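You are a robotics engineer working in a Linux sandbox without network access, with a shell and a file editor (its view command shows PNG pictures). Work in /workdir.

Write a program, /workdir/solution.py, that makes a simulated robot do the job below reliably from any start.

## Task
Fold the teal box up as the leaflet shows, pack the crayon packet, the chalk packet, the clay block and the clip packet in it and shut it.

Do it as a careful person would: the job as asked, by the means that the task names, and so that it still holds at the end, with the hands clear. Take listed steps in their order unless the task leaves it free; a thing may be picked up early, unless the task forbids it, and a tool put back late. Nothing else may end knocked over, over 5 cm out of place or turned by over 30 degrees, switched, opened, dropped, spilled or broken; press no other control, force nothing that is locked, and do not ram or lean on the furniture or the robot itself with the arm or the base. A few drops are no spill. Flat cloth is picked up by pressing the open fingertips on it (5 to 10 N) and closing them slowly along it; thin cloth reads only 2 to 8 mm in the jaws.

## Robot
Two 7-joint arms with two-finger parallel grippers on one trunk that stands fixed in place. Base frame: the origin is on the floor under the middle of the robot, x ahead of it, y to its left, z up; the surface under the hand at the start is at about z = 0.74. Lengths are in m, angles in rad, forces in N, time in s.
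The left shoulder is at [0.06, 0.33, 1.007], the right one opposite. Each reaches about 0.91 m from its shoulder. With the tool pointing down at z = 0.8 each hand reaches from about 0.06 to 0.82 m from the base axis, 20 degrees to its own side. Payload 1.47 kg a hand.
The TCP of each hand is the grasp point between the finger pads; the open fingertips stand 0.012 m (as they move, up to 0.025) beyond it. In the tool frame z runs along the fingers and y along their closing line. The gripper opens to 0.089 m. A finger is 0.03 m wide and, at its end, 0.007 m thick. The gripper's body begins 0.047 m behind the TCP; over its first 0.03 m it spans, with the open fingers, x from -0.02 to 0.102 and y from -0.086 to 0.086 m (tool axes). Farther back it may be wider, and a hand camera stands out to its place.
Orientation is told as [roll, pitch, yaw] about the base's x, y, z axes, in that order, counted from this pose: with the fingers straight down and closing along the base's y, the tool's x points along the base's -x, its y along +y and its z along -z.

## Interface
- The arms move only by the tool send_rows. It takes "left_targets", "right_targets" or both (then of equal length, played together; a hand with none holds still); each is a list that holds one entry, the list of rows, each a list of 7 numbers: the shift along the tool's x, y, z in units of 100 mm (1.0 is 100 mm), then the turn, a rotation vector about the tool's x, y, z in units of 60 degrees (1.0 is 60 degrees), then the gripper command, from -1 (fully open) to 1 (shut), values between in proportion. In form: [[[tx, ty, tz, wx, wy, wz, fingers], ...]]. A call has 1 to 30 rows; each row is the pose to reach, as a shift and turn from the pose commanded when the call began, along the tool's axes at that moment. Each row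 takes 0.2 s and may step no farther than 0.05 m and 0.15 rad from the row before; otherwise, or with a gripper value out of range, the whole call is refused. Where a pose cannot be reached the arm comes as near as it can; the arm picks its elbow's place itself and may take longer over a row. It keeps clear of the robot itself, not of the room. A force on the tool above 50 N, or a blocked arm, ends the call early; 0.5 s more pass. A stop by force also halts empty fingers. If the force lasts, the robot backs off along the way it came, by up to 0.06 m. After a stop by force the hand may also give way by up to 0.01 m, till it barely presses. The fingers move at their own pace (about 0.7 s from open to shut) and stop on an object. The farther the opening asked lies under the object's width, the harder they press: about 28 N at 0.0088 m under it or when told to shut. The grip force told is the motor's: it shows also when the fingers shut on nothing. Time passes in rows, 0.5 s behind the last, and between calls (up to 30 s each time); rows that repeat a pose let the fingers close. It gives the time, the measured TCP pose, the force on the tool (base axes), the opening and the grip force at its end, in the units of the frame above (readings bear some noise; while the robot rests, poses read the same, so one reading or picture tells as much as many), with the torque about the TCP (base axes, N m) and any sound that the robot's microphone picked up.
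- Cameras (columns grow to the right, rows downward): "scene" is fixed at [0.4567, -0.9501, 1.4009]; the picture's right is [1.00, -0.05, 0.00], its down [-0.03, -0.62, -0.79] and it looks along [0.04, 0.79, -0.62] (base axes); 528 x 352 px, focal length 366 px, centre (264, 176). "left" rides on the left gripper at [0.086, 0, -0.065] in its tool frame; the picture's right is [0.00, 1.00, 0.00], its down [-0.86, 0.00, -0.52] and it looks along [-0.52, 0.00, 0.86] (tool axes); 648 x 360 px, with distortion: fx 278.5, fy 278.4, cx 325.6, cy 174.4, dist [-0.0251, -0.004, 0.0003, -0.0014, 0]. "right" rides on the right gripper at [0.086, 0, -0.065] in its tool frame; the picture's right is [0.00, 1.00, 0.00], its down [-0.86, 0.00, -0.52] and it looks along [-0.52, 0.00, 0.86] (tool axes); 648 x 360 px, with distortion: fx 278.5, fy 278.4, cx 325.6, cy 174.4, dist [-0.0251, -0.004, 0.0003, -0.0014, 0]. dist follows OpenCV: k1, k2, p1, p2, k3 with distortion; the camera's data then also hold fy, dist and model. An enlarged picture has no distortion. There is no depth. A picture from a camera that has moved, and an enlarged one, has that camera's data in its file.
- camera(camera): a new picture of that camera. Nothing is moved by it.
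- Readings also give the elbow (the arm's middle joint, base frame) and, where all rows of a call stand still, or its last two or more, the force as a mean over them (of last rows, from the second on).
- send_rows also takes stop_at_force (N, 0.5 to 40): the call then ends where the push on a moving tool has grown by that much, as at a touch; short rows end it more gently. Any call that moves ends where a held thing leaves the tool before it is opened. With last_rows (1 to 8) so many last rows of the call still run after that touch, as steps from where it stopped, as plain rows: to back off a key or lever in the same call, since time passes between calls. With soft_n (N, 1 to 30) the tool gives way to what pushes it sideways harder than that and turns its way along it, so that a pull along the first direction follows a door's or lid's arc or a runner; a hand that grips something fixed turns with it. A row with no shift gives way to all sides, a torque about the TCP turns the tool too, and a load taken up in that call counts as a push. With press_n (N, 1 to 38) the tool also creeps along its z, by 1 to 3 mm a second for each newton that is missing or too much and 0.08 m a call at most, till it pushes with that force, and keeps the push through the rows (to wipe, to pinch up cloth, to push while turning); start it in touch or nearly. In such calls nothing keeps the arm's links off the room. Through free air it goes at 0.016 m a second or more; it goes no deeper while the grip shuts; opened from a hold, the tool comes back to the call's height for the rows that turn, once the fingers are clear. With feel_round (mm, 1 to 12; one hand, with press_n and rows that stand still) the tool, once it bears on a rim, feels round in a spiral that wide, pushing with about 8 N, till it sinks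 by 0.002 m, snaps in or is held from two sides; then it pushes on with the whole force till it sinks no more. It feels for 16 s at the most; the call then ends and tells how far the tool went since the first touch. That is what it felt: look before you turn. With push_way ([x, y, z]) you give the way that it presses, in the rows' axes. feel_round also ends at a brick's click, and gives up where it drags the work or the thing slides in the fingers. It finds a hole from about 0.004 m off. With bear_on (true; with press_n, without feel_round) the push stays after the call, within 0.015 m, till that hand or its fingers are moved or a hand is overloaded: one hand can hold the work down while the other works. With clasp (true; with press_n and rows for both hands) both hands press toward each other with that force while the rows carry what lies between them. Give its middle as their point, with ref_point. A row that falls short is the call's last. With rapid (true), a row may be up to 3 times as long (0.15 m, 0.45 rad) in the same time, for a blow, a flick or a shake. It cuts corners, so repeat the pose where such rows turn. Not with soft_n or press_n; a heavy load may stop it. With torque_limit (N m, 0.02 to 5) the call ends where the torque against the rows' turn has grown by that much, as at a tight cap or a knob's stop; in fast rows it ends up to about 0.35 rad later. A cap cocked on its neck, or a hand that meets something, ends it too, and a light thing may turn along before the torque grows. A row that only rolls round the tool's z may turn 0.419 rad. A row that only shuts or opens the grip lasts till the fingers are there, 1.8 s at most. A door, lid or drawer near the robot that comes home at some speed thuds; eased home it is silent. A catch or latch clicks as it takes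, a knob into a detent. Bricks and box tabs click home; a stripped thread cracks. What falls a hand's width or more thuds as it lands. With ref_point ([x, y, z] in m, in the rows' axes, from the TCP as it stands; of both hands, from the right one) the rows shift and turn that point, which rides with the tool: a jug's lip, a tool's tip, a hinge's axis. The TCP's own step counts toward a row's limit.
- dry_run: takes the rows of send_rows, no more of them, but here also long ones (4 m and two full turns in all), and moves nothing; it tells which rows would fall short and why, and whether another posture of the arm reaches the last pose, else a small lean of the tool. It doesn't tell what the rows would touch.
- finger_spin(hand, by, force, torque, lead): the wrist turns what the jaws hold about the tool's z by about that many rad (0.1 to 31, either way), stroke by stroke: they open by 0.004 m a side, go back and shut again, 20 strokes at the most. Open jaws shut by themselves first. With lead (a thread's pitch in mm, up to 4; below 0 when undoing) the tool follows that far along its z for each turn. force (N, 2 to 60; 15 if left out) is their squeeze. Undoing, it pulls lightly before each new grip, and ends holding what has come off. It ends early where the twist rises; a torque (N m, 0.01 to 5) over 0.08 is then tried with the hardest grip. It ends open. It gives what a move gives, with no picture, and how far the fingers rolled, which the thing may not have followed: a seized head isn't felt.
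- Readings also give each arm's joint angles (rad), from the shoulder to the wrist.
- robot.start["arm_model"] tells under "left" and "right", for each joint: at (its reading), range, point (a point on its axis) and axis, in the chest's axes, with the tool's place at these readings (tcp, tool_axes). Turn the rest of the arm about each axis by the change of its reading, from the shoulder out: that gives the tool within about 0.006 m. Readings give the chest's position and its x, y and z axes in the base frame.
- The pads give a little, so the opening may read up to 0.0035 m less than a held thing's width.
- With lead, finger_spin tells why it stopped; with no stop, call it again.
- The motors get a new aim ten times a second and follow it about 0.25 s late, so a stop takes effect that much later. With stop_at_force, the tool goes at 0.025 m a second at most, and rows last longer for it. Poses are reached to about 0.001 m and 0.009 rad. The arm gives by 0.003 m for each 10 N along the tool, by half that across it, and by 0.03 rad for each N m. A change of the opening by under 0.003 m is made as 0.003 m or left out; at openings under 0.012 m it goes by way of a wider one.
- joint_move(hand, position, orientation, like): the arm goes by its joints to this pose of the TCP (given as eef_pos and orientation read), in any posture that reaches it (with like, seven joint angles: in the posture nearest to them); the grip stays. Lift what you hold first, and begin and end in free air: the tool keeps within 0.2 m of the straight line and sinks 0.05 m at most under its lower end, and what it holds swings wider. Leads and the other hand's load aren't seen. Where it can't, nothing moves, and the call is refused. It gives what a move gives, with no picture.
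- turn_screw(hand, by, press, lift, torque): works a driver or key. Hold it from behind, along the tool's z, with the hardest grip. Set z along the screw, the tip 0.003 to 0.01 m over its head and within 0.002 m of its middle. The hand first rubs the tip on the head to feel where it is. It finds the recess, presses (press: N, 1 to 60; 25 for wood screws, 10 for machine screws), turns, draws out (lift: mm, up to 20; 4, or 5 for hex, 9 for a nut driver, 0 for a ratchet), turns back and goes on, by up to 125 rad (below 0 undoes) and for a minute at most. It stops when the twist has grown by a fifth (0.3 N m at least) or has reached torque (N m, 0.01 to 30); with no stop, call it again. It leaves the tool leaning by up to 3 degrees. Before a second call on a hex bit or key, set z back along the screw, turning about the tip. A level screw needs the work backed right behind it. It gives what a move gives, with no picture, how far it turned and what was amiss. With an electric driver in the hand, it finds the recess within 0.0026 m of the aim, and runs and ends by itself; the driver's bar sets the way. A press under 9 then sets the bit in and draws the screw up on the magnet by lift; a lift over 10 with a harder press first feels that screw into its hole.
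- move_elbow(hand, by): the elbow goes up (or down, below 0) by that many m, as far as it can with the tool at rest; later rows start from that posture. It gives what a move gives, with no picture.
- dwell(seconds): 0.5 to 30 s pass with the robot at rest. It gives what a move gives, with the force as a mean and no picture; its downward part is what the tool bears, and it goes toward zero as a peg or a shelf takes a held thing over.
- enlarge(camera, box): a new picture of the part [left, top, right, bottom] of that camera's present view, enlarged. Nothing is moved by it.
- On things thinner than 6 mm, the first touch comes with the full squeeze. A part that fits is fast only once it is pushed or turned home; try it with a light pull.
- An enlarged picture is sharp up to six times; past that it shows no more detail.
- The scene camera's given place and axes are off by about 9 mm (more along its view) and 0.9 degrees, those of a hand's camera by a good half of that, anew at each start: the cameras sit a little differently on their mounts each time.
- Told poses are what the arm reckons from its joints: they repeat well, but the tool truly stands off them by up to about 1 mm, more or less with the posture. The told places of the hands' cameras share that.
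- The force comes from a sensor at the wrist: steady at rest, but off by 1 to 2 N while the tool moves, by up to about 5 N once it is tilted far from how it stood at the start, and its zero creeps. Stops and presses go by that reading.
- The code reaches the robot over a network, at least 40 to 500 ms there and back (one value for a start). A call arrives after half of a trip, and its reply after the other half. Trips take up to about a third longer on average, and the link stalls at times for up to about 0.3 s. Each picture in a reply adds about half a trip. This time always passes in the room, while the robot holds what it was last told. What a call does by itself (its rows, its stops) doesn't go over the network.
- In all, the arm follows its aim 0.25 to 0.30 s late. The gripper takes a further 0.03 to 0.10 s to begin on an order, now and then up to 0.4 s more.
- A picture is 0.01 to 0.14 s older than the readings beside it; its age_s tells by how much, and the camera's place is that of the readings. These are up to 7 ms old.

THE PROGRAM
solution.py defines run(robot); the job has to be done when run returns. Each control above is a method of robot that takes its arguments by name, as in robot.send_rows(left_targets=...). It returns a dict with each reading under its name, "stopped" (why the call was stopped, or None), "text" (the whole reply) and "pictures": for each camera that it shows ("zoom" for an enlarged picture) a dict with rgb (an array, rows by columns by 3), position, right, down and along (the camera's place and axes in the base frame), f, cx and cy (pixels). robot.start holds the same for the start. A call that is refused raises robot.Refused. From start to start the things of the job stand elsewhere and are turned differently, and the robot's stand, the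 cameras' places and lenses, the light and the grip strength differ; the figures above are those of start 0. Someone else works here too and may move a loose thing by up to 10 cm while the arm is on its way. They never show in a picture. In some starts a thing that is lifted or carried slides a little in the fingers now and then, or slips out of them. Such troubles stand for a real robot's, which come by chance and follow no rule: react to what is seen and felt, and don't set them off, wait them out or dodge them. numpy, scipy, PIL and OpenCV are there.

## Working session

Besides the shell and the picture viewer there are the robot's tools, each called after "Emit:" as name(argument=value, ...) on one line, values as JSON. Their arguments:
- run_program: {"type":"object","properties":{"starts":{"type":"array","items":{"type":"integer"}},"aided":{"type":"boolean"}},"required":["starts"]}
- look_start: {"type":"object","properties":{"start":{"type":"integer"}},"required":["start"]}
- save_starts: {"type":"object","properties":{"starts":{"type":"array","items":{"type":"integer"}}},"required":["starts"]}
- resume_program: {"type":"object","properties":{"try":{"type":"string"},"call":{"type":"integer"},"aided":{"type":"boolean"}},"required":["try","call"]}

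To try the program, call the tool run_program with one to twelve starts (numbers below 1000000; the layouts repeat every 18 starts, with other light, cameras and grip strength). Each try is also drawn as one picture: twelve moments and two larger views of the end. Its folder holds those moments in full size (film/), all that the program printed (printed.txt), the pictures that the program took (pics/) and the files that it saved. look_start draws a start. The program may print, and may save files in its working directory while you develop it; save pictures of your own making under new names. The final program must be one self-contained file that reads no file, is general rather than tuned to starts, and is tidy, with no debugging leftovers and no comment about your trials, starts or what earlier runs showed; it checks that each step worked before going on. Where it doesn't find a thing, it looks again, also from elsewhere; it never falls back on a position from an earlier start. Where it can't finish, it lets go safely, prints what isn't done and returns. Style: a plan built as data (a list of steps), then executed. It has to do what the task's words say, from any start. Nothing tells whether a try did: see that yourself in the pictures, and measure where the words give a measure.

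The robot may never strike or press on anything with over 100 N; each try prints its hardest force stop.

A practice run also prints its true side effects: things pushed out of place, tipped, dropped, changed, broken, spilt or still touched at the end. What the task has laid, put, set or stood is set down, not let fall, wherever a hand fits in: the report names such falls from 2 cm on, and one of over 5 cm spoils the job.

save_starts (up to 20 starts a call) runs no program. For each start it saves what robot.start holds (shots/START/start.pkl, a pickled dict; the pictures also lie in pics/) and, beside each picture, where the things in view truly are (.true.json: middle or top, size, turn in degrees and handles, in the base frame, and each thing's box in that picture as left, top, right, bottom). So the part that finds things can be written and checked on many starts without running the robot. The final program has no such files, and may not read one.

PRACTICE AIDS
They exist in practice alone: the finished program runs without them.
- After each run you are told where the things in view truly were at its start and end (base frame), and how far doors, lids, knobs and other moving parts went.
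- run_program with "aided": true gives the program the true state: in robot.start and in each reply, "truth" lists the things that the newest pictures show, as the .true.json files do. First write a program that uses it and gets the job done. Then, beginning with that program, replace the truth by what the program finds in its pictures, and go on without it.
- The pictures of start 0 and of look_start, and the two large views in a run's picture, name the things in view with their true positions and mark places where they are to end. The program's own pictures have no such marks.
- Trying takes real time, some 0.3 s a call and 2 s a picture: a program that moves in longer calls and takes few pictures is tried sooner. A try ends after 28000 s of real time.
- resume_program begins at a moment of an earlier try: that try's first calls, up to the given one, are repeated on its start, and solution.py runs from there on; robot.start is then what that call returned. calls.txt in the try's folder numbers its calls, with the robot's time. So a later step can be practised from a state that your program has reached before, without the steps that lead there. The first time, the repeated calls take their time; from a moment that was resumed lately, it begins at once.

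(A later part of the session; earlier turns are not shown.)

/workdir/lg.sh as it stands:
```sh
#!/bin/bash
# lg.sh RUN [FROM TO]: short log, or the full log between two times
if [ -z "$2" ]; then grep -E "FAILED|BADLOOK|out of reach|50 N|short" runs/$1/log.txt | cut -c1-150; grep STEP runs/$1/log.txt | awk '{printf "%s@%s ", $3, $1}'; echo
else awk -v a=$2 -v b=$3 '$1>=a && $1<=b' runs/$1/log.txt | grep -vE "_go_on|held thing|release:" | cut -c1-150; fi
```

```bash
cd /workdir; for s in 26 29 31 20 23 32 18 28; do echo "== $s"; ./lg.sh 051_start$s; done
```

```text
== 26
 103     >> stopped in row 10 (left hand): the force on the tool passed its limit at 50 N (the readings are from after the stop); the commanded pose i
 379     >> stopped in row 5 (right hand): the force on the tool passed its limit at 50 N (the readings are from after the stop); the commanded pose i
 566  BADLOOK #42 385.8 -167.8 12.2 | 0.8 -0.8 0.2 | e0.83 n106 m981 rw110/94
0@0 1@40 2@81 3@130 4@179 5@224 6@251 7@292 8@336 9@385 10@422 11@446 12@491 13@519 14@566 15@611 16@668 17@694 18@720 19@746 20@771 
== 29
 426     >> stopped in row 5 (right hand): the force on the tool passed its limit at 50 N (the readings are from after the stop); the commanded pose i
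 634  BADLOOK #42 433.6 -172.1 5.1 | 0.6 -0.1 0.1 | e0.86 n103 m1144 rw110/93
0@0 1@46 2@94 3@145 4@200 5@252 6@282 7@329 8@379 9@433 10@476 11@505 12@555 13@584 14@634 15@685 16@747 17@777 18@807 19@838 20@870 
== 31
 523  BADLOOK #36 465.3 -140.1 -1.9 | -0.7 -1.1 0.1 | e0.92 n73 m1414 lw110/88
 598  BADLOOK #41 482.1 -133.9 1.7 | -0.9 -0.9 -0.3 | e0.84 n100 m1386 rw110/90
0@0 1@44 2@76 3@126 4@180 5@229 6@260 7@305 8@353 9@403 10@444 11@471 12@523 13@550 14@598 15@646 16@709 17@738 18@767 19@795 20@827 
== 20
  13  BADLOOK #2 557.9 -107.7 346.2 | -6.1 -6.7 0.2 | e0.63 n272 m2757 
 160  BADLOOK #17 491.5 -115.2 360.7 | 0.5 0.8 -0.3 | e0.43 n202 m933 rfe-20/-9 lfe-20/-5
 160  BADLOOK #17 491.5 -115.2 360.7 | 0.5 0.8 -0.3 | e0.43 n203 m933 rfe-20/-9 lfe-20/-5
 160 FAILED 4 Failed('the box does not look as expected')
 508  BADLOOK #43 493.6 -112.7 361.7 | 0.6 -0.7 -0.3 | e0.84 n101 m1740 rw110/88
 508 FAILED 13 Failed('the right wing stands at only 87 degrees')
0@0 1@39 2@65 3@110 4@154 4@182 5@222 6@249 7@288 8@330 9@372 10@410 11@417 12@458 13@468 13@532 14@563 15@603 16@657 17@678 18@702 19@725 20@749 
== 23
 174 FAILED 3 Failed('the left side stands at only 84 degrees')
 574  BADLOOK #47 492.7 -107.6 1.9 | -0.3 -0.6 -0.1 | e0.80 n112 m1161 rw120/91
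0@0 1@38 2@86 3@128 3@197 4@230 5@273 6@298 7@336 8@379 9@423 10@459 11@465 12@508 13@531 14@574 15@618 16@671 17@698 18@725 19@751 20@778 
== 32
 152 FAILED 3 Failed('the left side stands at only 83 degrees')
 656 FAILED 16 Failed('a finger landed on something')
 687 FAILED 16 Failed('a finger landed on something')
 718 FAILED 16 Failed('a finger landed on something')
 758 FAILED 16 Failed('the packet is not in the fingers')
0@0 1@38 2@61 3@106 3@175 4@209 5@251 6@277 7@315 8@357 9@399 10@434 11@441 12@483 13@507 14@550 15@591 16@647 16@678 16@709 16@740 
== 18
 157 FAILED 3 Failed('the left side stands at only 82 degrees')
 382     >> left hand out of reach, approached as far as the arm can: row 13 (row 13: joint 7 at its end (1 is at the shoulder); short by 0.006 m and 
 422     >> left hand out of reach, approached as far as the arm can: row 11 (row 11: the arm is stretched; short by 0.008 m and 0.017 rad)
 423     >> left hand out of reach, approached as far as the arm can: row 1 (row 1: the arm is stretched; short by 0.009 m and 0.035 rad)
 424     >> stopped in row 1 (right hand): the force on the tool passed its limit at 50 N (the readings are from after the stop); the commanded pose i
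 426     >> left hand out of reach, approached as far as the arm can: row 3 (row 3: joint 6 at its end (1 is at the shoulder); short by 0.015 m and 0.
 428     >> left hand out of reach, approached as far as the arm can: row 1 (row 1: joint 6 at its end (1 is at the shoulder); short by 0.01 m and 0.0
 428 FAILED 8 Failed('the front wall did not come up')
 460     >> left hand out of reach, approached as far as the arm can: row 6 (row 6: joint 6, 7 at its end (1 is at the shoulder); short by 0.019 m and
 469     >> left hand out of reach, approached as far as the arm can: row 4 (row 4: joint 6 at its end (1 is at the shoulder); short by 0.007 m and 0.
 471     >> left hand out of reach, approached as far as the arm can: row 2 (row 2: joint 6 at its end (1 is at the shoulder); short by 0.006 m and 0.
 472     >> left hand out of reach, approached as far as the arm can: row 2 (row 2: joint 6 at its end (1 is at the shoulder); short by 0.007 m and 0.
 473     >> left hand out of reach, approached as far as the arm can: row 1 (row 1: joint 6 at its end (1 is at the shoulder); short by 0.005 m and 0.
 474     >> left hand out of reach, approached as far as the arm can: row 2 (row 2: joint 6 at its end (1 is at the shoulder); short by 0.004 m and 0.
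 478     >> left hand out of reach, approached as far as the arm can: row 13 (row 13: joint 6 at its end (1 is at the shoulder); short by 0.003 m and 
 479     >> left hand out of reach, approached as far as the arm can: row 1 (row 1: joint 6 at its end (1 is at the shoulder); short by 0.004 m and 0.
 480     >> left hand out of reach, approached as far as the arm can: row 2 (row 2: joint 6 at its end (1 is at the shoulder); short by 0.005 m and 0.
 487     >> left hand out of reach, approached as far as the arm can: row 1 (row 1: joint 6 at its end (1 is at the shoulder); short by 0.005 m and 0.
 488     >> left hand out of reach, approached as far as the arm can: row 1 (row 1: joint 6 at its end (1 is at the shoulder); short by 0.006 m and 0.
 490     >> left hand out of reach, approached as far as the arm can: row 2 (row 2: joint 6 at its end (1 is at the shoulder); short by 0.004 m and 0.
 493     >> left hand out of reach, approached as far as the arm can: row 15 (row 15: joint 6 at its end (1 is at the shoulder); short by 0.003 m and 
 494     >> left hand out of reach, approached as far as the arm can: row 1 (row 1: joint 6 at its end (1 is at the shoulder); short by 0.006 m and 0.
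 496     >> left hand out of reach, approached as far as the arm can: row 2 (row 2: joint 6 at its end (1 is at the shoulder); short by 0.006 m and 0.
 524     >> left hand out of reach, approached as far as the arm can: row 10 (row 10: the arm is stretched; short by 0.003 m and 0.0 rad)
 525     >> left hand out of reach, approached as far as the arm can: row 1 (row 1: the arm is stretched; short by 0.009 m and 0.035 rad)
 527     >> left hand out of reach, approached as far as the arm can: row 3 (row 3: joint 6 at its end (1 is at the shoulder); short by 0.014 m and 0.
 528     >> left hand out of reach, approached as far as the arm can: row 1 (row 1: joint 6 at its end (1 is at the shoulder); short by 0.023 m and 0.
 528 FAILED 8 Failed('the front wall did not come up')
 559     >> left hand out of reach, approached as far as the arm can: row 6 (row 6: joint 6, 7 at its end (1 is at the shoulder); short by 0.02 m and 
 568     >> left hand out of reach, approached as far as the arm can: row 3 (row 3: the arm is stretched; short by 0.006 m and 0.14 rad)
 569     >> left hand out of reach, approached as far as the arm can: row 2 (row 2: joint 6 at its end (1 is at the shoulder); short by 0.007 m and 0.
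 570     >> left hand out of reach, approached as far as the arm can: row 1 (row 1: joint 6 at its end (1 is at the shoulder); short by 0.003 m and 0.
 571     >> left hand out of reach, approached as far as the arm can: row 2 (row 2: joint 6 at its end (1 is at the shoulder); short by 0.008 m and 0.
 572     >> left hand out of reach, approached as far as the arm can: row 1 (row 1: joint 6 at its end (1 is at the shoulder); short by 0.004 m and 0.
 574     >> left hand out of reach, approached as far as the arm can: row 3 (row 3: joint 6 at its end (1 is at the shoulder); short by 0.006 m and 0.
 578     >> left hand out of reach, approached as far as the arm can: row 19 (row 19: joint 6 at its end (1 is at the shoulder); short by 0.003 m and 
 579     >> left hand out of reach, approached as far as the arm can: row 1 (row 1: joint 6 at its end (1 is at the shoulder); short by 0.004 m and 0.
 581     >> left hand out of reach, approached as far as the arm can: row 2 (row 2: joint 6 at its end (1 is at the shoulder); short by 0.005 m and 0.
 591     >> left hand out of reach, approached as far as the arm can: row 1 (row 1: joint 6 at its end (1 is at the shoulder); short by 0.005 m and 0.
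 592     >> left hand out of reach, approached as far as the arm can: row 1 (row 1: joint 6 at its end (1 is at the shoulder); short by 0.007 m and 0.
 594     >> left hand out of reach, approached as far as the arm can: row 2 (row 2: joint 6 at its end (1 is at the shoulder); short by 0.006 m and 0.
 599     >> left hand out of reach, approached as far as the arm can: row 1 (row 1: joint 6 at its end (1 is at the shoulder); short by 0.006 m and 0.
 601     >> left hand out of reach, approached as far as the arm can: row 2 (row 2: joint 6 at its end (1 is at the shoulder); short by 0.006 m and 0.
 628     >> left hand out of reach, approached as far as the arm can: row 11 (row 11: the arm is stretched; short by 0.009 m and 0.017 rad)
 629     >> left hand out of reach, approached as far as the arm can: row 1 (row 1: joint 6 at its end (1 is at the shoulder); short by 0.009 m and 0.
 630     >> left hand out of reach, approached as far as the arm can: row 2 (row 2: joint 6 at its end (1 is at the shoulder); short by 0.006 m and 0.
 632     >> left hand out of reach, approached as far as the arm can: row 2 (row 2: joint 6 at its end (1 is at the shoulder); short by 0.014 m and 0.
 633     >> left hand out of reach, approached as far as the arm can: row 1 (row 1: joint 6 at its end (1 is at the shoulder); short by 0.029 m and 0.
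 633 FAILED 8 Failed('the front wall did not come up')
 665     >> left hand out of reach, approached as far as the arm can: row 6 (row 6: joint 6, 7 at its end (1 is at the shoulder); short by 0.027 m and
 675     >> left hand out of reach, approached as far as the arm can: row 2 (row 2: joint 6 at its end (1 is at the shoulder); short by 0.007 m and 0.
 676     >> left hand out of reach, approached as far as the arm can: row 2 (row 2: joint 6 at its end (1 is at the shoulder); short by 0.007 m and 0.
 677     >> left hand out of reach, approached as far as the arm can: row 2 (row 2: joint 6 at its end (1 is at the shoulder); short by 0.007 m and 0.
 678     >> left hand out of reach, approached as far as the arm can: row 2 (row 2: joint 6 at its end (1 is at the shoulder); short by 0.007 m and 0.
 679     >> left hand out of reach, approached as far as the arm can: row 1 (row 1: joint 6 at its end (1 is at the shoulder); short by 0.003 m and 0.
 680     >> left hand out of reach, approached as far as the arm can: row 1 (row 1: joint 6 at its end (1 is at the shoulder); short by 0.004 m and 0.
 681     >> left hand out of reach, approached as far as the arm can: row 2 (row 2: joint 6 at its end (1 is at the shoulder); short by 0.006 m and 0.
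 687     >> left hand out of reach, approached as far as the arm can: row 2 (row 2: joint 6 at its end (1 is at the shoulder); short by 0.004 m and 0.
 689     >> left hand out of reach, approached as far as the arm can: row 2 (row 2: joint 6 at its end (1 is at the shoulder); short by 0.003 m and 0.
 697     >> left hand out of reach, approached as far as the arm can: row 1 (row 1: joint 6 at its end (1 is at the shoulder); short by 0.006 m and 0.
 698     >> left hand out of reach, approached as far as the arm can: row 1 (row 1: joint 6 at its end (1 is at the shoulder); short by 0.009 m and 0.
 699     >> left hand out of reach, approached as far as the arm can: row 2 (row 2: joint 6 at its end (1 is at the shoulder); short by 0.007 m and 0.
 700     >> left hand out of reach, approached as far as the arm can: row 1 (row 1: joint 6 at its end (1 is at the shoulder); short by 0.01 m and 0.1
 705     >> left hand out of reach, approached as far as the arm can: row 1 (row 1: joint 6 at its end (1 is at the shoulder); short by 0.006 m and 0.
 706     >> left hand out of reach, approached as far as the arm can: row 2 (row 2: joint 6 at its end (1 is at the shoulder); short by 0.005 m and 0.
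 734     >> left hand out of reach, approached as far as the arm can: row 10 (row 10: the arm is stretched; short by 0.007 m and 0.017 rad)
 735     >> left hand out of reach, approached as far as the arm can: row 1 (row 1: the arm is stretched; short by 0.012 m and 0.035 rad)
 737     >> left hand out of reach, approached as far as the arm can: row 2 (row 2: joint 6 at its end (1 is at the shoulder); short by 0.008 m and 0.
 738     >> left hand out of reach, approached as far as the arm can: row 2 (row 2: joint 6 at its end (1 is at the shoulder); short by 0.024 m and 0.
 738 FAILED 8 Failed('the front wall did not come up')
0@0 1@39 2@66 3@110 3@182 4@219 5@263 6@292 7@332 8@375 8@499 8@604 8@709 
== 28
 386     >> stopped in row 5 (right hand): the force on the tool passed its limit at 50 N (the readings are from after the stop); the commanded pose i
 551 FAILED 13 Failed('the right wing stands at only 53 degrees')
 861     >> left hand out of reach, approached as far as the arm can: row 1 (row 1: joint 1 at its end (1 is at the shoulder); short by 0.028 m and 0.
 861  BADLOOK #73 491.0 -106.7 0.1 | 0.0 0.3 0.1 | e1.51 n76 m0 rs91/89 bw35/36
 861  BADLOOK #73 483.8 -107.7 5.6 | -7.2 -0.7 5.6 | e1.82 n56 m1426 rs94/89 bw46/36 l-6/-0
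 861 FAILED 20 Failed('the box does not look as expected')
0@0 1@43 2@71 3@120 4@171 5@220 6@249 7@294 8@342 9@394 10@435 11@441 12@490 13@500 13@594 14@631 15@678 16@739 17@767 18@795 19@827 20@859 20@886 
```

```bash
cd /workdir && wc -l src/*.py && cat src/a_base.py src/c_arms.py
```

```text
  102 src/a_base.py
  115 src/b2_table.py
  284 src/b_vision.py
  140 src/c_arms.py
  497 src/d_job.py
  210 src/e_pack.py
   15 src/survey_main.py
 1363 total
"""Fold a roll-end mailer box, pack four packets in it and shut it.

Lengths are in mm and angles in degrees. The box frame has its origin on the table under the
middle of the box's base; U points to the box's left side, V to its front, Z up.
"""
import re
from collections import namedtuple

import cv2
import numpy as np
from scipy import ndimage
from scipy.optimize import least_squares
from scipy.spatial.transform import Rotation

U, V, Z = np.eye(3)
HANDS = ("left", "right")
OTHER = {"left": "right", "right": "left"}
SHOULDER = {"left": np.array([60.0, 330.0, 1007.0]), "right": np.array([60.0, -330.0, 1007.0])}
TABLE = 740.0
OPEN = 89.0
FINGER_HALF_WIDTH = 14.5
FINGER_END = 4.3


class Failed(Exception):
    """A step did not work, and trying again did not help."""


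# ---------------------------------------------------------------- geometry

def unit(vector):
    return np.asarray(vector, float) / np.linalg.norm(vector)


def turn(axis, angle):
    return Rotation.from_rotvec(unit(axis) * np.radians(angle)).as_matrix()


def frame(axes, origin):
    pose = np.eye(4)
    pose[:3, :3], pose[:3, 3] = axes, origin
    return pose


def table_frame(x, y, yaw):
    return frame(turn(Z, yaw), (x, y, TABLE))


def carry(pose, points):
    return np.asarray(points, float) @ pose[:3, :3].T + pose[:3, 3]


def shifted(pose, step):
    return frame(pose[:3, :3], pose[:3, 3] + step)


def bearing(vector):
    return np.degrees(np.arctan2(vector[1], vector[0]))


def heading(angle):
    return turn(Z, angle) @ U


def wrapped(angle, period=360):
    return (angle + period / 2) % period - period / 2


def raised(outward, angle):
    """The direction that stands `angle` above `outward`."""
    return outward * np.cos(np.radians(angle)) + Z * np.sin(np.radians(angle))


def aim(camera, lean=(0, 0, 0)):
    """Tool axes: fingers down, the camera toward `camera`, the wrist tilted by the vector `lean`."""
    upright = np.column_stack([unit(camera), np.cross(unit(camera), Z), -Z])
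    return Rotation.from_rotvec(np.radians(np.cross(Z, lean))).as_matrix() @ upright


def unaim(axes):
    """The camera's bearing and the lean from which `aim` makes these axes."""
    up = -axes[:, 2]
    flat = np.hypot(up[0], up[1])
    lean = np.array([up[0], up[1], 0.0]) / max(flat, 1e-9) * np.degrees(np.arctan2(flat, up[2]))
    return bearing(Rotation.from_rotvec(-np.radians(np.cross(Z, lean))).apply(axes[:, 0])), lean


def tip(width):
    """The point midway between the fingertips, in the tool frame; they swing forward as they close."""
    return Z * (np.sqrt(55 ** 2 - (width / 2 - 9) ** 2) - 30)


def pad(axes, side, width, thickness=0.0):
    """The tip of the finger toward `side`: its pad's edge, or with `thickness` its back's."""
    return tip(width) + V * np.sign(axes[:, 1] @ side) * (width / 2 + thickness)


def flank(axes, side, width):
    """The point between the fingertips' narrow ends that face toward `side`."""
    return tip(width) + U * np.sign(round(axes[:, 0] @ side, 3)) * FINGER_HALF_WIDTH


# ---------------------------------------------------------------- arms

class Arms:
    """Turns paths of (pose, opening) into rows, and keeps the poses that the robot counts from."""

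    def __init__(self, robot):
        self.robot = robot
        self.reply = robot.start
        self.aimed = {hand: self.pose(hand) for hand in HANDS}
        self.opening = {hand: min(OPEN, self.width(hand)) for hand in HANDS}
        self.pressing = {}
        self.clicks = 0

    def pose(self, hand):
        axes = Rotation.from_euler("xyz", self.reply[hand + "_orientation"]).as_matrix()
        return frame(axes @ np.diag([-1.0, 1.0, -1.0]), 1000 * np.array(self.reply[hand + "_eef_pos"]))

    def width(self, hand):
        return 1000 * self.reply[hand + "_gripper_width"]

    def force(self, hand):
        return np.array(self.reply.get(hand + "_mean force", self.reply[hand + "_contact_force"]))

    def dwell(self, seconds):
        self.reply = self.robot.dwell(seconds=seconds)

    def move(self, hand, path, **options):
        return self.move_both({hand: path}, **options)

    def nudge(self, hand, step, **options):
        return self.move(hand, [(shifted(self.aimed[hand], step), self.opening[hand])], **options)

    def grip(self, hand, opening):
        self.move(hand, [(self.aimed[hand], opening)], rest=3)
        return self.width(hand)

    def move_both(self, paths, speed=200, wait=0, rest=0, chances=5, **options):
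        """Follows the paths side by side. Tells whether they were followed to their ends."""
        last = {hand: (self.aimed[hand], self.opening[hand]) for hand in paths}
        rows = [last] * wait
        for waypoints in zip(*paths.values()):
            goal = dict(zip(paths, waypoints))
            count = max(self._row_count(last[hand][0], goal[hand][0], speed) for hand in paths)
            rows += [{hand: self._between(last[hand], goal[hand], (i + 1) / count) for hand in paths}
                     for i in range(count)]
            last = goal
        return self._play(rows + [last] * rest, chances, options)

    @staticmethod
    def _row_count(start, end, speed):
        angle = Rotation.from_matrix(start[:3, :3].T @ end[:3, :3]).magnitude()
        distance = np.linalg.norm(end[:3, 3] - start[:3, 3])
        return max(1, int(np.ceil(max(distance / (0.2 * speed), angle / 0.145) - 1e-6)))

    @staticmethod
    def _between(start, end, part):
        (first, first_width), (second, second_width) = start, end
        swing = Rotation.from_matrix(first[:3, :3].T @ second[:3, :3]).as_rotvec()
        axes = first[:3, :3] @ Rotation.from_rotvec(swing * part).as_matrix()
        return (frame(axes, first[:3, 3] + part * (second[:3, 3] - first[:3, 3])),
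                first_width + part * (second_width - first_width))

    def _row(self, hand, pose, opening):
        step = np.linalg.inv(self.aimed[hand]) @ pose
        swing = Rotation.from_matrix(step[:3, :3]).as_rotvec(degrees=True)
        return [float(x) for x in (*step[:3, 3] / 100, *swing / 60, np.clip(1 - 2 * opening / OPEN, -1, 1))]

    def _play(self, rows, chances, options):
        count = 1
        while count < min(30, len(rows)):
            if max(np.linalg.norm(self._row(hand, *goal)[3:6]) for hand, goal in rows[count].items()) > 2.8:
                break
            count += 1
        targets = {hand + "_targets": [[self._row(hand, *row[hand]) for row in rows[:count]]] for hand in rows[0]}
        self.reply = reply = self.robot.send_rows(**targets, **options)
        self.clicks += sum(line.count("click") for line in reply["text"].splitlines() if "heard" in line)
        if reply["stopped"]:
            found = re.search(r"row (\d+)", reply["stopped"])
            count = min(int(found.group(1)), count) - 1 if found else 0
            if not self._after_stop(rows[count]) or not chances:
                return False
            chances -= 1
        else:
            for hand, (pose, opening) in rows[count - 1].items():
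                self.aimed[hand], self.opening[hand] = pose, opening
                if "press_n" in options or f"{hand} hand out of reach" in reply["text"]:
                    self.recount(hand)
        rest = {hand: [row[hand] for row in rows[count:]] for hand in rows[0]}
        return count == len(rows) or self.move_both(rest, speed=240, chances=chances, **options)

    def _after_stop(self, row):
        """Both hands now count from where they stand, so a holding hand has to press again.

        Tells whether the path may go on, as it may when card slipped off the fingers or jolted the holding hand.
        """
        reply = self.reply
        self.aimed = {hand: self.pose(hand) for hand in HANDS}
        self.opening.update({hand: opening for hand, (_, opening) in row.items()})
        holders = [hand for hand in self.pressing if hand not in row]
        for hand in holders:
            self.move(hand, [(self.pressing[hand][1], self.opening[hand])], speed=40)
        self.reply = reply
        return any(words in reply["stopped"] for words in ["held thing", *(f"({hand} hand)" for hand in holders)])

    def _swing(self, hand, goal):
        """The turn about the vertical to the goal's bearing that keeps the last joint in range."""
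        start = self.aimed[hand]
        swing = unaim(goal[:3, :3])[0] - unaim(start[:3, :3])[0]
        arm_swing = bearing(goal[:3, 3] - SHOULDER[hand]) - bearing(start[:3, 3] - SHOULDER[hand])
        joint = np.degrees(self.reply[hand + "_joint angles"][6])
        sense = 1 if hand == "left" else -1
        return min(swing + 360 * np.arange(-2, 3), key=lambda s: abs(joint + sense * (s - arm_swing)))

    def travel(self, hand, goal, opening, height=120, speed=230):
        """Goes up to `height` above the table, across, and down to the goal."""
        start = self.aimed[hand]
        (first, first_lean), (_, lean) = unaim(start[:3, :3]), unaim(goal[:3, :3])
        swing = self._swing(hand, goal)
        here, there = (np.append(pose[:2, 3], max(pose[2, 3], TABLE + height)) for pose in (start, goal))
        angle = np.hypot(swing, np.linalg.norm(lean - first_lean))
        count = int(max(np.linalg.norm(there - here) / (0.19 * speed), angle / 7.8)) + 1
        path = [(frame(start[:3, :3], here), self.opening[hand])] if here[2] > start[2, 3] else []
        for part in np.arange(1, count + 1) / count:
            axes = aim(heading(first + part * swing), first_lean + part * (lean - first_lean))
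            path.append((frame(axes, here + part * (there - here)), opening))
        if not self.move(hand, path + [(goal, opening)], speed=speed):
            raise Failed(f"the {hand} hand met something on its way")
        if self.recount(hand):
            self.move(hand, [(goal, opening)], speed=60)

    def recount(self, hand):
        """Counts from where the hand stands if that is off its aim. Tells whether it was."""
        aimed, pose = self.aimed[hand], self.pose(hand)
        if Rotation.from_matrix(aimed[:3, :3].T @ pose[:3, :3]).magnitude() > 0.04:
            self.aimed[hand] = pose
        elif np.linalg.norm(pose[:3, 3] - aimed[:3, 3]) > 2.2:
            self.aimed[hand] = frame(aimed[:3, :3], pose[:3, 3])
        return self.aimed[hand] is not aimed
```

```bash
cd /workdir && cat src/d_job.py
```

```text
# ---------------------------------------------------------------- the job

Hold = namedtuple("Hold", "hand spot lean width camera", defaults=(30, None))
Crease = namedtuple("Crease", "prise_at lift_at push_at camera push rest lean dwell")
# The outline that has to be clear; points (u, v, limit) that must not lie too far from the left
# shoulder or too near to the right one; and how far the box may be turned.
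Room = namedtuple("Room", "outline left_reaches right_reaches most_yaw")

CREASES = {
    "side": Crease(50, 50, -20, -V, 161, 84, 12, 8),
    "wing": Crease(-215, -262, -262, -V, 167, 87, 12, 5),
    "flap": Crease(0, 0, 0, U, 121, 55, 20, 3),
}
ROOM_FOR_FRONT = Room([(30, 232), (110, 218), (195, 150), (195, -150), (155, -290), (95, -361), (-95, -361),
                       (-155, -290), (-195, -150), (-195, 150), (-110, 218), (-30, 232)],
                      [(0, 50, 690)], [(-200, 50, 225), (-160, 0, 215), (-110, -135, 215)], 8)
ROOM_FOR_WING = Room([(120, 110), (150, 60), (195, -170), (195, -300), (95, -361), (-95, -361), (-155, -290),
                      (-120, 110)], [(-45, -180, 770)], [(0, -200, 200)], 12)
ROOM_FOR_LID = Room([(120, 110), (150, 60), (130, -300), (95, -390), (-95, -390), (-195, -300), (-195, -170),
                     (-120, 110)], [(48, -38, 690), (50, -175, 800), (0, -180, 770)],
                    [(-190, -262, 232), (-152, -215, 225)], 16)
OVERVIEW = {"left": (480, 230, 1090), "right": (460, -230, 1090)}
CALIBRATION = {"right": ((V, (0, -150, 170)), (U, (0, -20, 150)), (-V, (0, -170, 170))),
               "left": ((V, (0, 190, 170)), (-V, (-20, 120, 190)), (U, (-20, 110, 150)))}
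FRONT = ("front wall", "wall top", "inner wall")
FRONT_STATES = {"rolled": (90, 85, 94), "raised": (42, 24, 3), "sprung": (51, 56, 38), "bent": (45, 45, 15),
                "curled": (0, 25, 8), "prised": (0, 12, 0), "flat": (0, 0, 0)}
BACK = ("back wall", "lid")
BACK_STATES = {"raised": (41, 6), "low": (33, 6), "high": (49, 8), "sagged": (22, 6), "lifted": (13, 6),
               "flat": (0, 0)}
LID_STATES = {"shut": (89, 92), "ajar": (85, 80), "gaping": (70, 60), "sprung": (50, 45), "pushed": (48, 25),
              "raised": (41, 6)}
MISMATCH_LIMIT = 900
CARRY = 70


class Job:
    def __init__(self, robot):
        self.robot, self.arms = robot, Arms(robot)
        self.mounts = {hand: Mount() for hand in HANDS}
        self.box = None
        self.states = []    # how the panels being folded may have come to stand
        self.doubt = {}     # how far the panels' angles may be off
        self.table = self.room = self.home = None
        self.held = self.carried = None
        self.push = {}

    def at(self, axes, point, anchor=(0, 0, 0)):
        """The tool pose that brings the tool's `anchor` to a point of the box frame."""
        return self.box.pose @ frame(axes, np.asarray(point, float) - axes @ anchor)

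    def way(self, direction):
        return self.box.pose[:3, :3] @ direction

    def in_box(self, points):
        return carry(np.linalg.inv(self.box.pose), points)

    def follow(self, hand, path, **options):
        if not self.arms.move(hand, path, **options):
            raise Failed(f"the {hand} hand was stopped: {self.arms.reply['stopped']}")

    def has_card(self, hand):
        return 1 < self.arms.width(hand) < 6

    @property
    def lid_is_up(self):
        return self.box.angles["back wall"] > 10

    # ------------------------------------------------------------ looking

    def view(self, hand):
        return View(self.robot.camera(camera=hand)["pictures"][hand], self.mounts[hand])

    def overview(self, hand, shift=(0, 0, 0)):
        self.arms.travel(hand, frame(aim(U, -31 * U), np.add(OVERVIEW[hand], shift)), OPEN, height=300)
        return self.view(hand)

    def lookout(self, hand, hold=None):
        """A pose at the hand's own end of the box, from where it sees the box."""
        hold = hold or self.held
        if hand == "left":
            return self.at(aim(U, 20 * V), (75, 135, 200))
        if self.lid_is_up:
            return self.at(aim(-V), (0, -260, 260))
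        return self.at(aim(-V), (0, min(-170, hold.spot[1] - 160) if hold else -170, 170))

    def stand_by(self, *hands):
        self.station({hand: (self.lookout(hand), OPEN) for hand in hands})

    def station(self, goals):
        """Takes the hands to their poses and openings; the one that makes way for the other goes first."""
        def leeway(hand):
            return np.linalg.norm(goals[hand][0][:2, 3] - self.arms.aimed[OTHER[hand]][:2, 3])

        for hand in sorted(goals, key=leeway, reverse=True):
            height = min(goals[hand][0][2, 3] - TABLE, 260 if hand == "right" else 170)
            self.arms.travel(hand, *goals[hand], height=max(height, 110))

    def begin(self, names, states):
        """Notes which panels are about to be folded, and how they may come to stand."""
        self.states = [dict(zip(names, state)) for state in states]
        self.doubt.update(dict.fromkeys(names, 10))

    def finish(self, doubt):
        for name in self.states[0]:
            self.doubt[name] = doubt
        self.doubt = {name: value for name, value in self.doubt.items() if value}
        self.states = []

    def fit(self, box, view, slack):
        guesses = [box, *map(box.folded, self.states)]
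        if self.states:
            box = guesses[np.argmin([mismatch(guess, view) + 15 * index for index, guess in enumerate(guesses)])]
        return fit_box(box, [view], self.doubt, (slack, slack / 2, slack / 4, 3), slack)

    def search(self, view, yaws):
        box = search_box(self.box and self.box.angles, view, yaws)
        return box and self.fit(box, view, 30)

    def fits(self, box, view, leeway=1):
        return box is not None and box.error < 1.5 * leeway and mismatch(box, view) < MISMATCH_LIMIT * leeway

    def sees_box(self, view):
        """Brings the box up to date from a picture, if that shows it well enough."""
        box = self.fit(self.box, view, 16)
        if not self.fits(box, view):
            box = self.search(view, self.box.place[2] + np.arange(-40, 41, 10))
            if not self.fits(box, view):
                return False
        self.box = box
        return True

    def look(self, hand, expected=()):
        """Looks at the box; `expected` are the angles that the panels being folded should have now."""
        if expected:
            self.box.angles.update(zip(self.states[0], expected))
        if not self.sees_box(self.view(hand)):
            raise Failed("the box does not look as expected")

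    def check_home(self):
        if self.box.distance(self.home) > 35:
            raise Failed("the box has left its place")

    def find_box(self):
        """Finds the box from above, wherever it lies. Gives the overviews, by hand."""
        yaws = self.box.place[2] + np.arange(-45, 46, 15) if self.table else np.arange(0, 360, 15)
        for shift in ((0, 0, 0), (50, 80, 30), (-50, -100, 30)):
            views = {hand: self.overview(hand, shift) for hand in HANDS}
            for view in (views["right"], views["left"]):
                box = self.search(view, yaws)
                if self.fits(box, view, leeway=3):
                    self.box = box
                    return views
        raise Failed("the box was not found")

    def survey(self):
        """Finds the blank, and from it how each camera sits on its hand."""
        self.mounts = {hand: Mount() for hand in HANDS}
        overviews, places = self.find_box(), {}
        for hand, spots in CALIBRATION.items():
            views = [overviews[hand]]
            for camera, point in spots:
                self.arms.travel(hand, frame(aim(camera), carry(self.box.pose, point)), OPEN)
                views.append(self.view(hand))
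            box = fit_box(self.box, views, {}, (20, 10, 5, 3, 3), mount=self.mounts[hand])
            if not all(self.fits(box, view) for view in views):
                raise Failed("the pictures of the blank do not agree")
            self.box, places[hand] = box, box.place
        if self.box.distance(places["right"]) > 12:
            raise Failed("the cameras do not agree")
        for hand in HANDS:
            self.mounts[hand].in_room[:2] = (places[OTHER[hand]] - places[hand])[:2] / 2
        self.table = TableMap(overviews.values(), self.box)

    # ------------------------------------------------------------ holding and sliding

    def bearing_on(self, hold, height):
        """The pose that has the holding fingers' lowest corner `height` above the table."""
        axes = aim(-hold.lean if hold.camera is None else hold.camera, hold.lean)
        return self.at(axes, (*hold.spot, height), flank(axes, hold.lean, hold.width))

    def hold(self, hold):
        """Presses the card to the table with one hand, and takes the other to where it can watch."""
        if hold is self.held:
            return
        self.release()
        hand, watcher = hold.hand, OTHER[hold.hand]

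        def check_place():
            planned = self.box.place
            self.look(watcher)
            self.check_home()
            if self.box.distance(planned) > 15:
                raise Failed("the box has moved")

        self.station({watcher: (self.lookout(watcher, hold), OPEN), hand: (self.bearing_on(hold, 70), hold.width)})
        check_place()
        free = self.bearing_on(hold, 8)
        self.follow(hand, [(free, hold.width)], speed=60, stop_at_force=8)
        unloaded = self.arms.force(hand)[2]
        # The arm yields away from its shoulder under load, so it presses slightly toward it.
        down = -Z - 0.4 * unit((free[:3, 3] - SHOULDER[hand]) * (1, 1, 0))
        touching = shifted(free, -5 * Z)
        self.arms.pressing[hand] = (free, free)
        self.held = hold
        self.follow(hand, [(touching, hold.width), (shifted(touching, 8 * down), hold.width)], speed=25, rest=2)
        force = self.arms.force(hand)[2] - unloaded
        pressed = shifted(touching, (8 + np.clip((30 - force) / max(force / 7, 1.1), 0, 19)) * down)
        self.follow(hand, [(pressed, hold.width)], speed=25, rest=2)
        self.arms.pressing[hand] = (free, pressed)
        if self.arms.force(hand)[2] - unloaded < 15:
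            raise Failed("the holding hand does not press")
        check_place()

    def release(self):
        self.held = None
        for hand in list(self.arms.pressing):
            free, _ = self.arms.pressing.pop(hand)
            opening = self.arms.opening[hand]
            self.arms.move(hand, [(free, opening), (shifted(free, 65 * Z), opening)], speed=80)

    def make_room(self, room):
        """Moves the box to where the hands have room around it and can reach it."""
        self.room = room
        self.release()
        goal = self.table.best_place(room)
        for tolerance in (2, 3, 5, 8, 12, 16):
            self.stand_by(*HANDS)
            self.look("right")
            trouble = self.table.trouble(np.array([self.box.place, goal]), room)
            if trouble[0] < trouble[1] + tolerance or self.box.distance(goal) < 2 + tolerance:
                self.home = self.box.place
                return
            if self.box.angles["front wall"] > 80:
                self.tow(goal)
            else:
                self.drag(goal)
        raise Failed("the box does not slide into place")

    def slide(self, hands, goal, overshoot, speed):
        """Moves the hands as if they were fixed to the box while it goes to the goal."""
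        start = self.box.place
        step = np.append(goal[:2] - start[:2], wrapped(goal[2] - start[2]))
        parts = np.linspace(0, 1 + overshoot, 2 + int(self.box.distance(goal) / 20))[1:]
        moves = [table_frame(*start + part * step) @ np.linalg.inv(self.box.pose) for part in parts]
        self.arms.move_both({hand: [(move @ self.arms.aimed[hand], self.arms.opening[hand]) for move in moves]
                             for hand in hands}, speed=speed, rest=1)
        self.box = Box(start + step, self.box.angles)

    def drag(self, goal):
        """Drags the card under the fingertips of both hands; it lags a little, for it follows only friction."""
        front = 170 if self.box.angles["front wall"] < 10 else 20
        back = next((v for v in (-320, -280, -230) if carry(self.box.pose, v * V)[0] > self.table.edge + 45), -170)

        def fingertips(height):
            return {hand: [(self.at(aim(camera), (0, v, height), tip(60)), 60)]
                    for hand, camera, v in (("left", U, front), ("right", -V, back))}

        self.station({hand: path[0] for hand, path in fingertips(70).items()})
        if not self.arms.move_both(fingertips(8), speed=60, stop_at_force=8):
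            raise Failed("a hand landed on something")
        self.arms.move_both(fingertips(-2), speed=30)
        self.slide(HANDS, goal, 0.08 + 4 / self.box.distance(goal), speed=25)
        self.arms.move_both(fingertips(70), speed=120)

    def tow(self, goal):
        """Takes the box by its front wall and slides it."""
        hand = "left"

        def astride(height, width):
            return [(self.at(aim(U), (0, 83.5, height), tip(10)), width)]

        self.arms.travel(hand, *astride(70, 40)[0])
        self.follow(hand, astride(32, 40), speed=60, stop_at_force=5)
        if not 5 < self.arms.grip(hand, 0) < 15:
            raise Failed("the front wall was missed")
        self.slide([hand], goal, 0, speed=50)
        self.arms.grip(hand, 36)
        self.arms.nudge(hand, 50 * Z, speed=100)

    # ------------------------------------------------------------ folding

    def prise(self, hand, edge, outward, camera, arc, force, width, away):
        """Presses a finger pad against a flat panel's edge, lifts the edge along the arc and lets it go."""
        axes = aim(camera, 6 * outward)
        finger = pad(axes, outward, width)
        self.arms.travel(hand, self.at(axes, edge + 6 * outward + 12 * Z, finger), width)
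        beside = self.at(axes, edge + 6 * outward - 3 * Z, finger)
        self.follow(hand, [(beside, width)], speed=25, rest=1, stop_at_force=30)
        on_table = shifted(beside, (self.arms.pose(hand)[2, 3] - beside[2, 3] - 0.3) * Z)
        start = shifted(on_table, self.way(-8 * outward))
        self.follow(hand, [(on_table, width), (start, width)], speed=25)
        path = [(shifted(start, self.way(inward * -outward + up * Z)), width) for inward, up in arc]
        self.follow(hand, path, wait=7, press_n=force, push_way=list(start[:3, :3].T @ self.way(-outward)))
        overrun = (path[-1][0][:3, 3] - self.arms.pose(hand)[:3, 3]) @ self.way(outward)
        if overrun > 25:
            raise Failed("the edge slipped off the finger")
        self.arms.nudge(hand, self.way(away), speed=80, rest=1)
        self.arms.recount(hand)

    def crease(self, name):
        """Folds a side, a wing or the flap so far over that it springs back to where it belongs."""
        hand, panel, crease = "right", PANELS[name], CREASES[name.split()[-1]]
        outward, length = panel.outward, panel.length
        across = 1 - np.abs(outward) - Z
        hinge = panel.hinge * np.abs(outward)
        axes = aim(crease.camera, crease.lean * outward)

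        def touch(angle, extra=(0, 0, 0)):
            """The pad lifts the panel's edge first; past upright its tip pushes on the panel's back."""
            along = np.interp(angle, (45, 120), (crease.lift_at, crease.push_at))
            back = hinge + along * across + CARD / 2 * (Z + raised(outward, angle - 90))
            edge = back + length * raised(outward, angle)
            if angle < 90 - crease.lean:
                point = edge + axes[:, 2] * min(14, edge[2] - 4)
            else:
                point = edge - 14 * raised(outward, angle)
            return self.at(axes, point + extra, pad(axes, outward, 30)), 30

        def sweep(first, last):
            return [touch(angle) for angle in np.linspace(first, last, int(abs(last - first) / 12) + 2)]

        def bypass():
            """Goes round the holding hand."""
            if across[1]:
                point = hinge + (length + 5) * outward + 130 * Z + min(-130, self.held.spot[1] - 120) * V
                self.arms.travel(hand, self.at(aim(crease.camera), point), 44)

        self.begin([name], [[angle] for angle in sorted(range(0, 121, 10), key=lambda a: abs(a - crease.rest))])
        if self.box.angles[name] < crease.rest:
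            bypass()
            start = max(18, self.box.angles[name])
            if self.box.angles[name] < 18:
                angles = np.radians([1.5, 3.5, 6, 9, 13, 17, 22, 27, 32, 37, 42])
                arc = zip(length * (1 - np.cos(angles)), length * np.sin(angles))
                self.prise(hand, hinge + crease.prise_at * across + length * outward, outward, crease.camera,
                           arc, 14, 44, 28 * outward - 10 * Z)
                self.follow(hand, [touch(start, 9 * outward)], speed=80)
            else:
                self.arms.travel(hand, touch(start, 12 * outward)[0], 30)
            for ear in (child for child in PANELS if PANELS[child].parent == name):
                self.box.angles[ear], self.doubt[ear] = -20, 15
            push, end = self.push.get(name, crease.push), crease.rest - 10
            self.follow(hand, sweep(start, push), speed=80, rest=1)
            self.arms.dwell(crease.dwell)
            self.follow(hand, sweep(push, end) + [touch(end, 45 * Z)], speed=100)
            bypass()
            self.stand_by(hand)
            self.look(hand, [crease.rest + 4])
            lack = crease.rest - self.box.angles[name]
            if lack > 0:
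                if lack < 20:
                    self.push[name] = min(push + 1.2 * (lack + 1), crease.push + 12)
                raise Failed(f"the {name} stands at only {self.box.angles[name]:.0f} degrees")
        self.finish(doubt=2)

    def twist_ear(self, name):
        """Takes an ear by its upper edge and turns it about its hinge, well past square."""
        hand, ear = "right", PANELS[name]
        outward = PANELS[ear.parent].outward
        sense = np.cross(outward, ear.outward)[2]
        axes = aim(-sense * V, 2 * outward)

        def grasp(angle, width, height=29):
            swing = turn(-axes[:, 2], sense * angle)
            return self.at(swing @ axes, ear.hinge - height * axes[:, 2] + 52 * swing @ ear.outward, tip(0)), width

        self.begin([name], [[angle] for angle in range(-40, 91, 10)])
        start = max(self.box.angles[name], -20)
        self.arms.travel(hand, grasp(start, 56, 66)[0], 56)
        self.follow(hand, [grasp(start, 56)], speed=80, stop_at_force=8)
        self.follow(hand, [grasp(start, 0)], rest=3)
        if not self.has_card(hand):
            raise Failed(f"the {name} was missed")
        self.follow(hand, [grasp(angle, 0) for angle in np.linspace(start, 150, 23)], rest=25)
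        kept = self.has_card(hand)
        self.follow(hand, [grasp(angle, 0) for angle in np.linspace(150, 90, 9)[1:]])
        self.follow(hand, [grasp(90, 24)], rest=1)
        self.follow(hand, [grasp(90, 24, 72)], speed=100)
        self.stand_by(hand)
        self.look(hand, [85])
        if self.box.angles[name] < 60 or not kept:
            raise Failed(f"the {name} did not fold in")
        self.box.angles[name] = 87
        self.finish(doubt=0)

    def raise_front(self):
        """Curls the inner wall up, takes it between the fingers and pulls the front wall up by it."""
        hand, hinge = "left", PANELS["front wall"].hinge

        def grasp(angle, lean, width=0, height=31):
            point = hinge + 53.1 * raised(V, angle) + (height - 2.5 * min(1, angle / 30)) * raised(V, 90 - lean)
            return self.at(aim(U, lean * V), point, tip(0)), width

        self.begin(FRONT, FRONT_STATES.values())
        if self.box.angles["front wall"] > 25:
            return
        if self.box.angles["wall top"] < 9:
            heights = np.array([1.5, 3, 5, *range(8, 53, 4)])
            self.prise(hand, 196.5 * V, V, U, zip(0.0085 * heights ** 2, heights), 15, 36, 42 * V - 25 * Z)
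        axes = aim(U, 15 * V)
        curl = [(self.at(axes, (0, v, z), pad(axes, V, 36)), 36)
                for v, z in ((206, 22), (203, 3), (192, 3), (187, 7), (181, 19), (171, 30), (159, 38), (149, 41))]
        self.arms.travel(hand, *curl[0], height=25 if self.box.angles["wall top"] < 9 else 110)
        self.follow(hand, curl[1:], speed=60, rest=1)
        self.follow(hand, [grasp(0, 15, 24, 40), grasp(0, 15, 16), grasp(0, 15)], rest=3)
        if not self.has_card(hand):
            raise Failed("the inner wall was missed")
        self.follow(hand, [grasp(angle, 15 - angle / 6) for angle in np.linspace(0, 90, 13)], speed=80, rest=5)
        self.follow(hand, [grasp(angle, 0) for angle in (80, 70, 60, 52)] + [grasp(52, 0, 30)], speed=80, rest=3)
        self.arms.nudge(hand, 45 * Z, speed=100)
        self.stand_by(hand)
        self.look(hand, FRONT_STATES["raised"])
        if self.box.angles["front wall"] < 25:
            raise Failed("the front wall did not come up")

    def roll_front(self):
        """Pushes the front wall upright, rolls the inner wall down inside it and clicks its tabs home."""
        hand = "left"

        def stroke(*waypoints):
            return [(self.at(aim(U, lean * V), (0, v, z), pad(aim(U, lean * V), -V, width)), width)
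                    for v, z, width, lean in waypoints]

        self.begin(FRONT, FRONT_STATES.values())
        if self.box.angles["front wall"] < 80:
            self.arms.clicks = 0
            self.arms.travel(hand, *stroke((160, 100, 0, 25))[0])
            self.follow(hand, stroke((150, 62, 0, 25)), speed=120)
            self.follow(hand, stroke((125, 62, 0, 25), (105, 68, 0, 25), (85, 70, 0, 28), (70, 72, 0, 30),
                                     (68, 72, 45, 30), (50, 67, 45, 30), (44, 57, 48, 22), (41, 46, 50, 15),
                                     (43, 33, 48, 10), (48, 21, 43, 5), (54, 11, 37, 0), (59, 5, 32, 0)),
                        speed=40, rest=1)
            for pinch in ((65, 5, 25, 0), (72, 6, 18, 0), (82, 8, 0, 0), (85, 12, 0, 0), (87, 16, 0, 0),
                          (89, 20, 0, 0)):
                self.follow(hand, stroke(pinch), speed=50, rest=2)
                if self.arms.width(hand) < 13:
                    break
            self.follow(hand, stroke((68, 14, 30, 0)), speed=80, rest=1)
            self.follow(hand, stroke((68, 80, 30, 0)), speed=80)
            self.stand_by(hand)
            self.look(hand, FRONT_STATES["rolled"])
            if self.box.angles["front wall"] < 80:
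                raise Failed("the inner wall sprang back")
        self.arms.travel(hand, self.at(aim(V), (0, 82, 64), tip(60)), 60, height=100)
        for height in (52, 46, 42):
            self.follow(hand, [(self.at(aim(V), (0, 82, height), tip(60)), 60)], speed=30, rest=2)
            if height < 50 and self.arms.clicks >= 2:
                break
        self.arms.nudge(hand, 40 * Z, speed=80)
        self.stand_by(hand)
        self.look(hand, FRONT_STATES["rolled"])
        if not self.arms.clicks or self.box.angles["front wall"] < 80:
            raise Failed("the tabs did not click home")
        self.box.angles.update(zip(FRONT, FRONT_STATES["rolled"]))
        self.finish(doubt=0)

    @staticmethod
    def on_lid(angle, reach):
        """A point on the lid's outer face; the back wall takes up the first 90 degrees of `angle`."""
        return (PANELS["back wall"].hinge + 53.1 * raised(-V, min(angle, 90)) + reach * raised(-V, angle)
                + CARD / 2 * raised(-V, angle - 90))

    def raise_back(self):
        """Lifts lid and back wall by the flap, then pushes them upright to crease the back wall."""
        hand, pusher = "right", aim(-V, -25 * V)

        def grasp(angle, width=0, height=18):
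            axes = aim(U, (angle - 20) * V)
            point = PANELS["back wall"].hinge + 215.5 * raised(-V, angle) - height * axes[:, 2]
            return self.at(axes, point, tip(0)), width

        def push(angle, extra=(0, 0, 0)):
            point = self.on_lid(angle, 162.5) + 28 * pusher[:, 2] if angle < 65 else self.on_lid(angle, 134.5)
            return self.at(pusher, point + extra, flank(pusher, V, 50)), 50

        self.begin(BACK, BACK_STATES.values())
        if not self.lid_is_up:
            self.arms.travel(hand, grasp(0, 46, 58)[0], 46)
            self.follow(hand, [grasp(0, 46)], speed=80, stop_at_force=8)
            self.follow(hand, [grasp(0)], rest=3)
            if not self.has_card(hand):
                raise Failed("the flap was missed")
            self.follow(hand, [grasp(angle) for angle in np.linspace(0, 62, 11)], speed=120, rest=1)
            self.follow(hand, [grasp(angle) for angle in (50, 40, 30)] + [grasp(30, 50)], speed=100, rest=1)
            self.follow(hand, [grasp(30, 50, 65)], speed=100)
            self.box.angles.update(zip(BACK, BACK_STATES["lifted"]))
        start = self.box.angles["back wall"] + self.box.angles["lid"] - 2
        self.arms.travel(hand, push(start, -35 * V)[0], 50, height=220)
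        self.follow(hand, [push(angle) for angle in np.linspace(start, 105, 13)], speed=120, rest=8)
        self.follow(hand, [push(angle) for angle in np.linspace(105, 40, 10)] + [push(40, -30 * V)], speed=150)
        self.release()
        self.stand_by(*HANDS)
        self.look("left", BACK_STATES["raised"])
        if self.box.angles["back wall"] < 25:
            raise Failed("the back wall did not stay up")
        self.finish(doubt=5)
```

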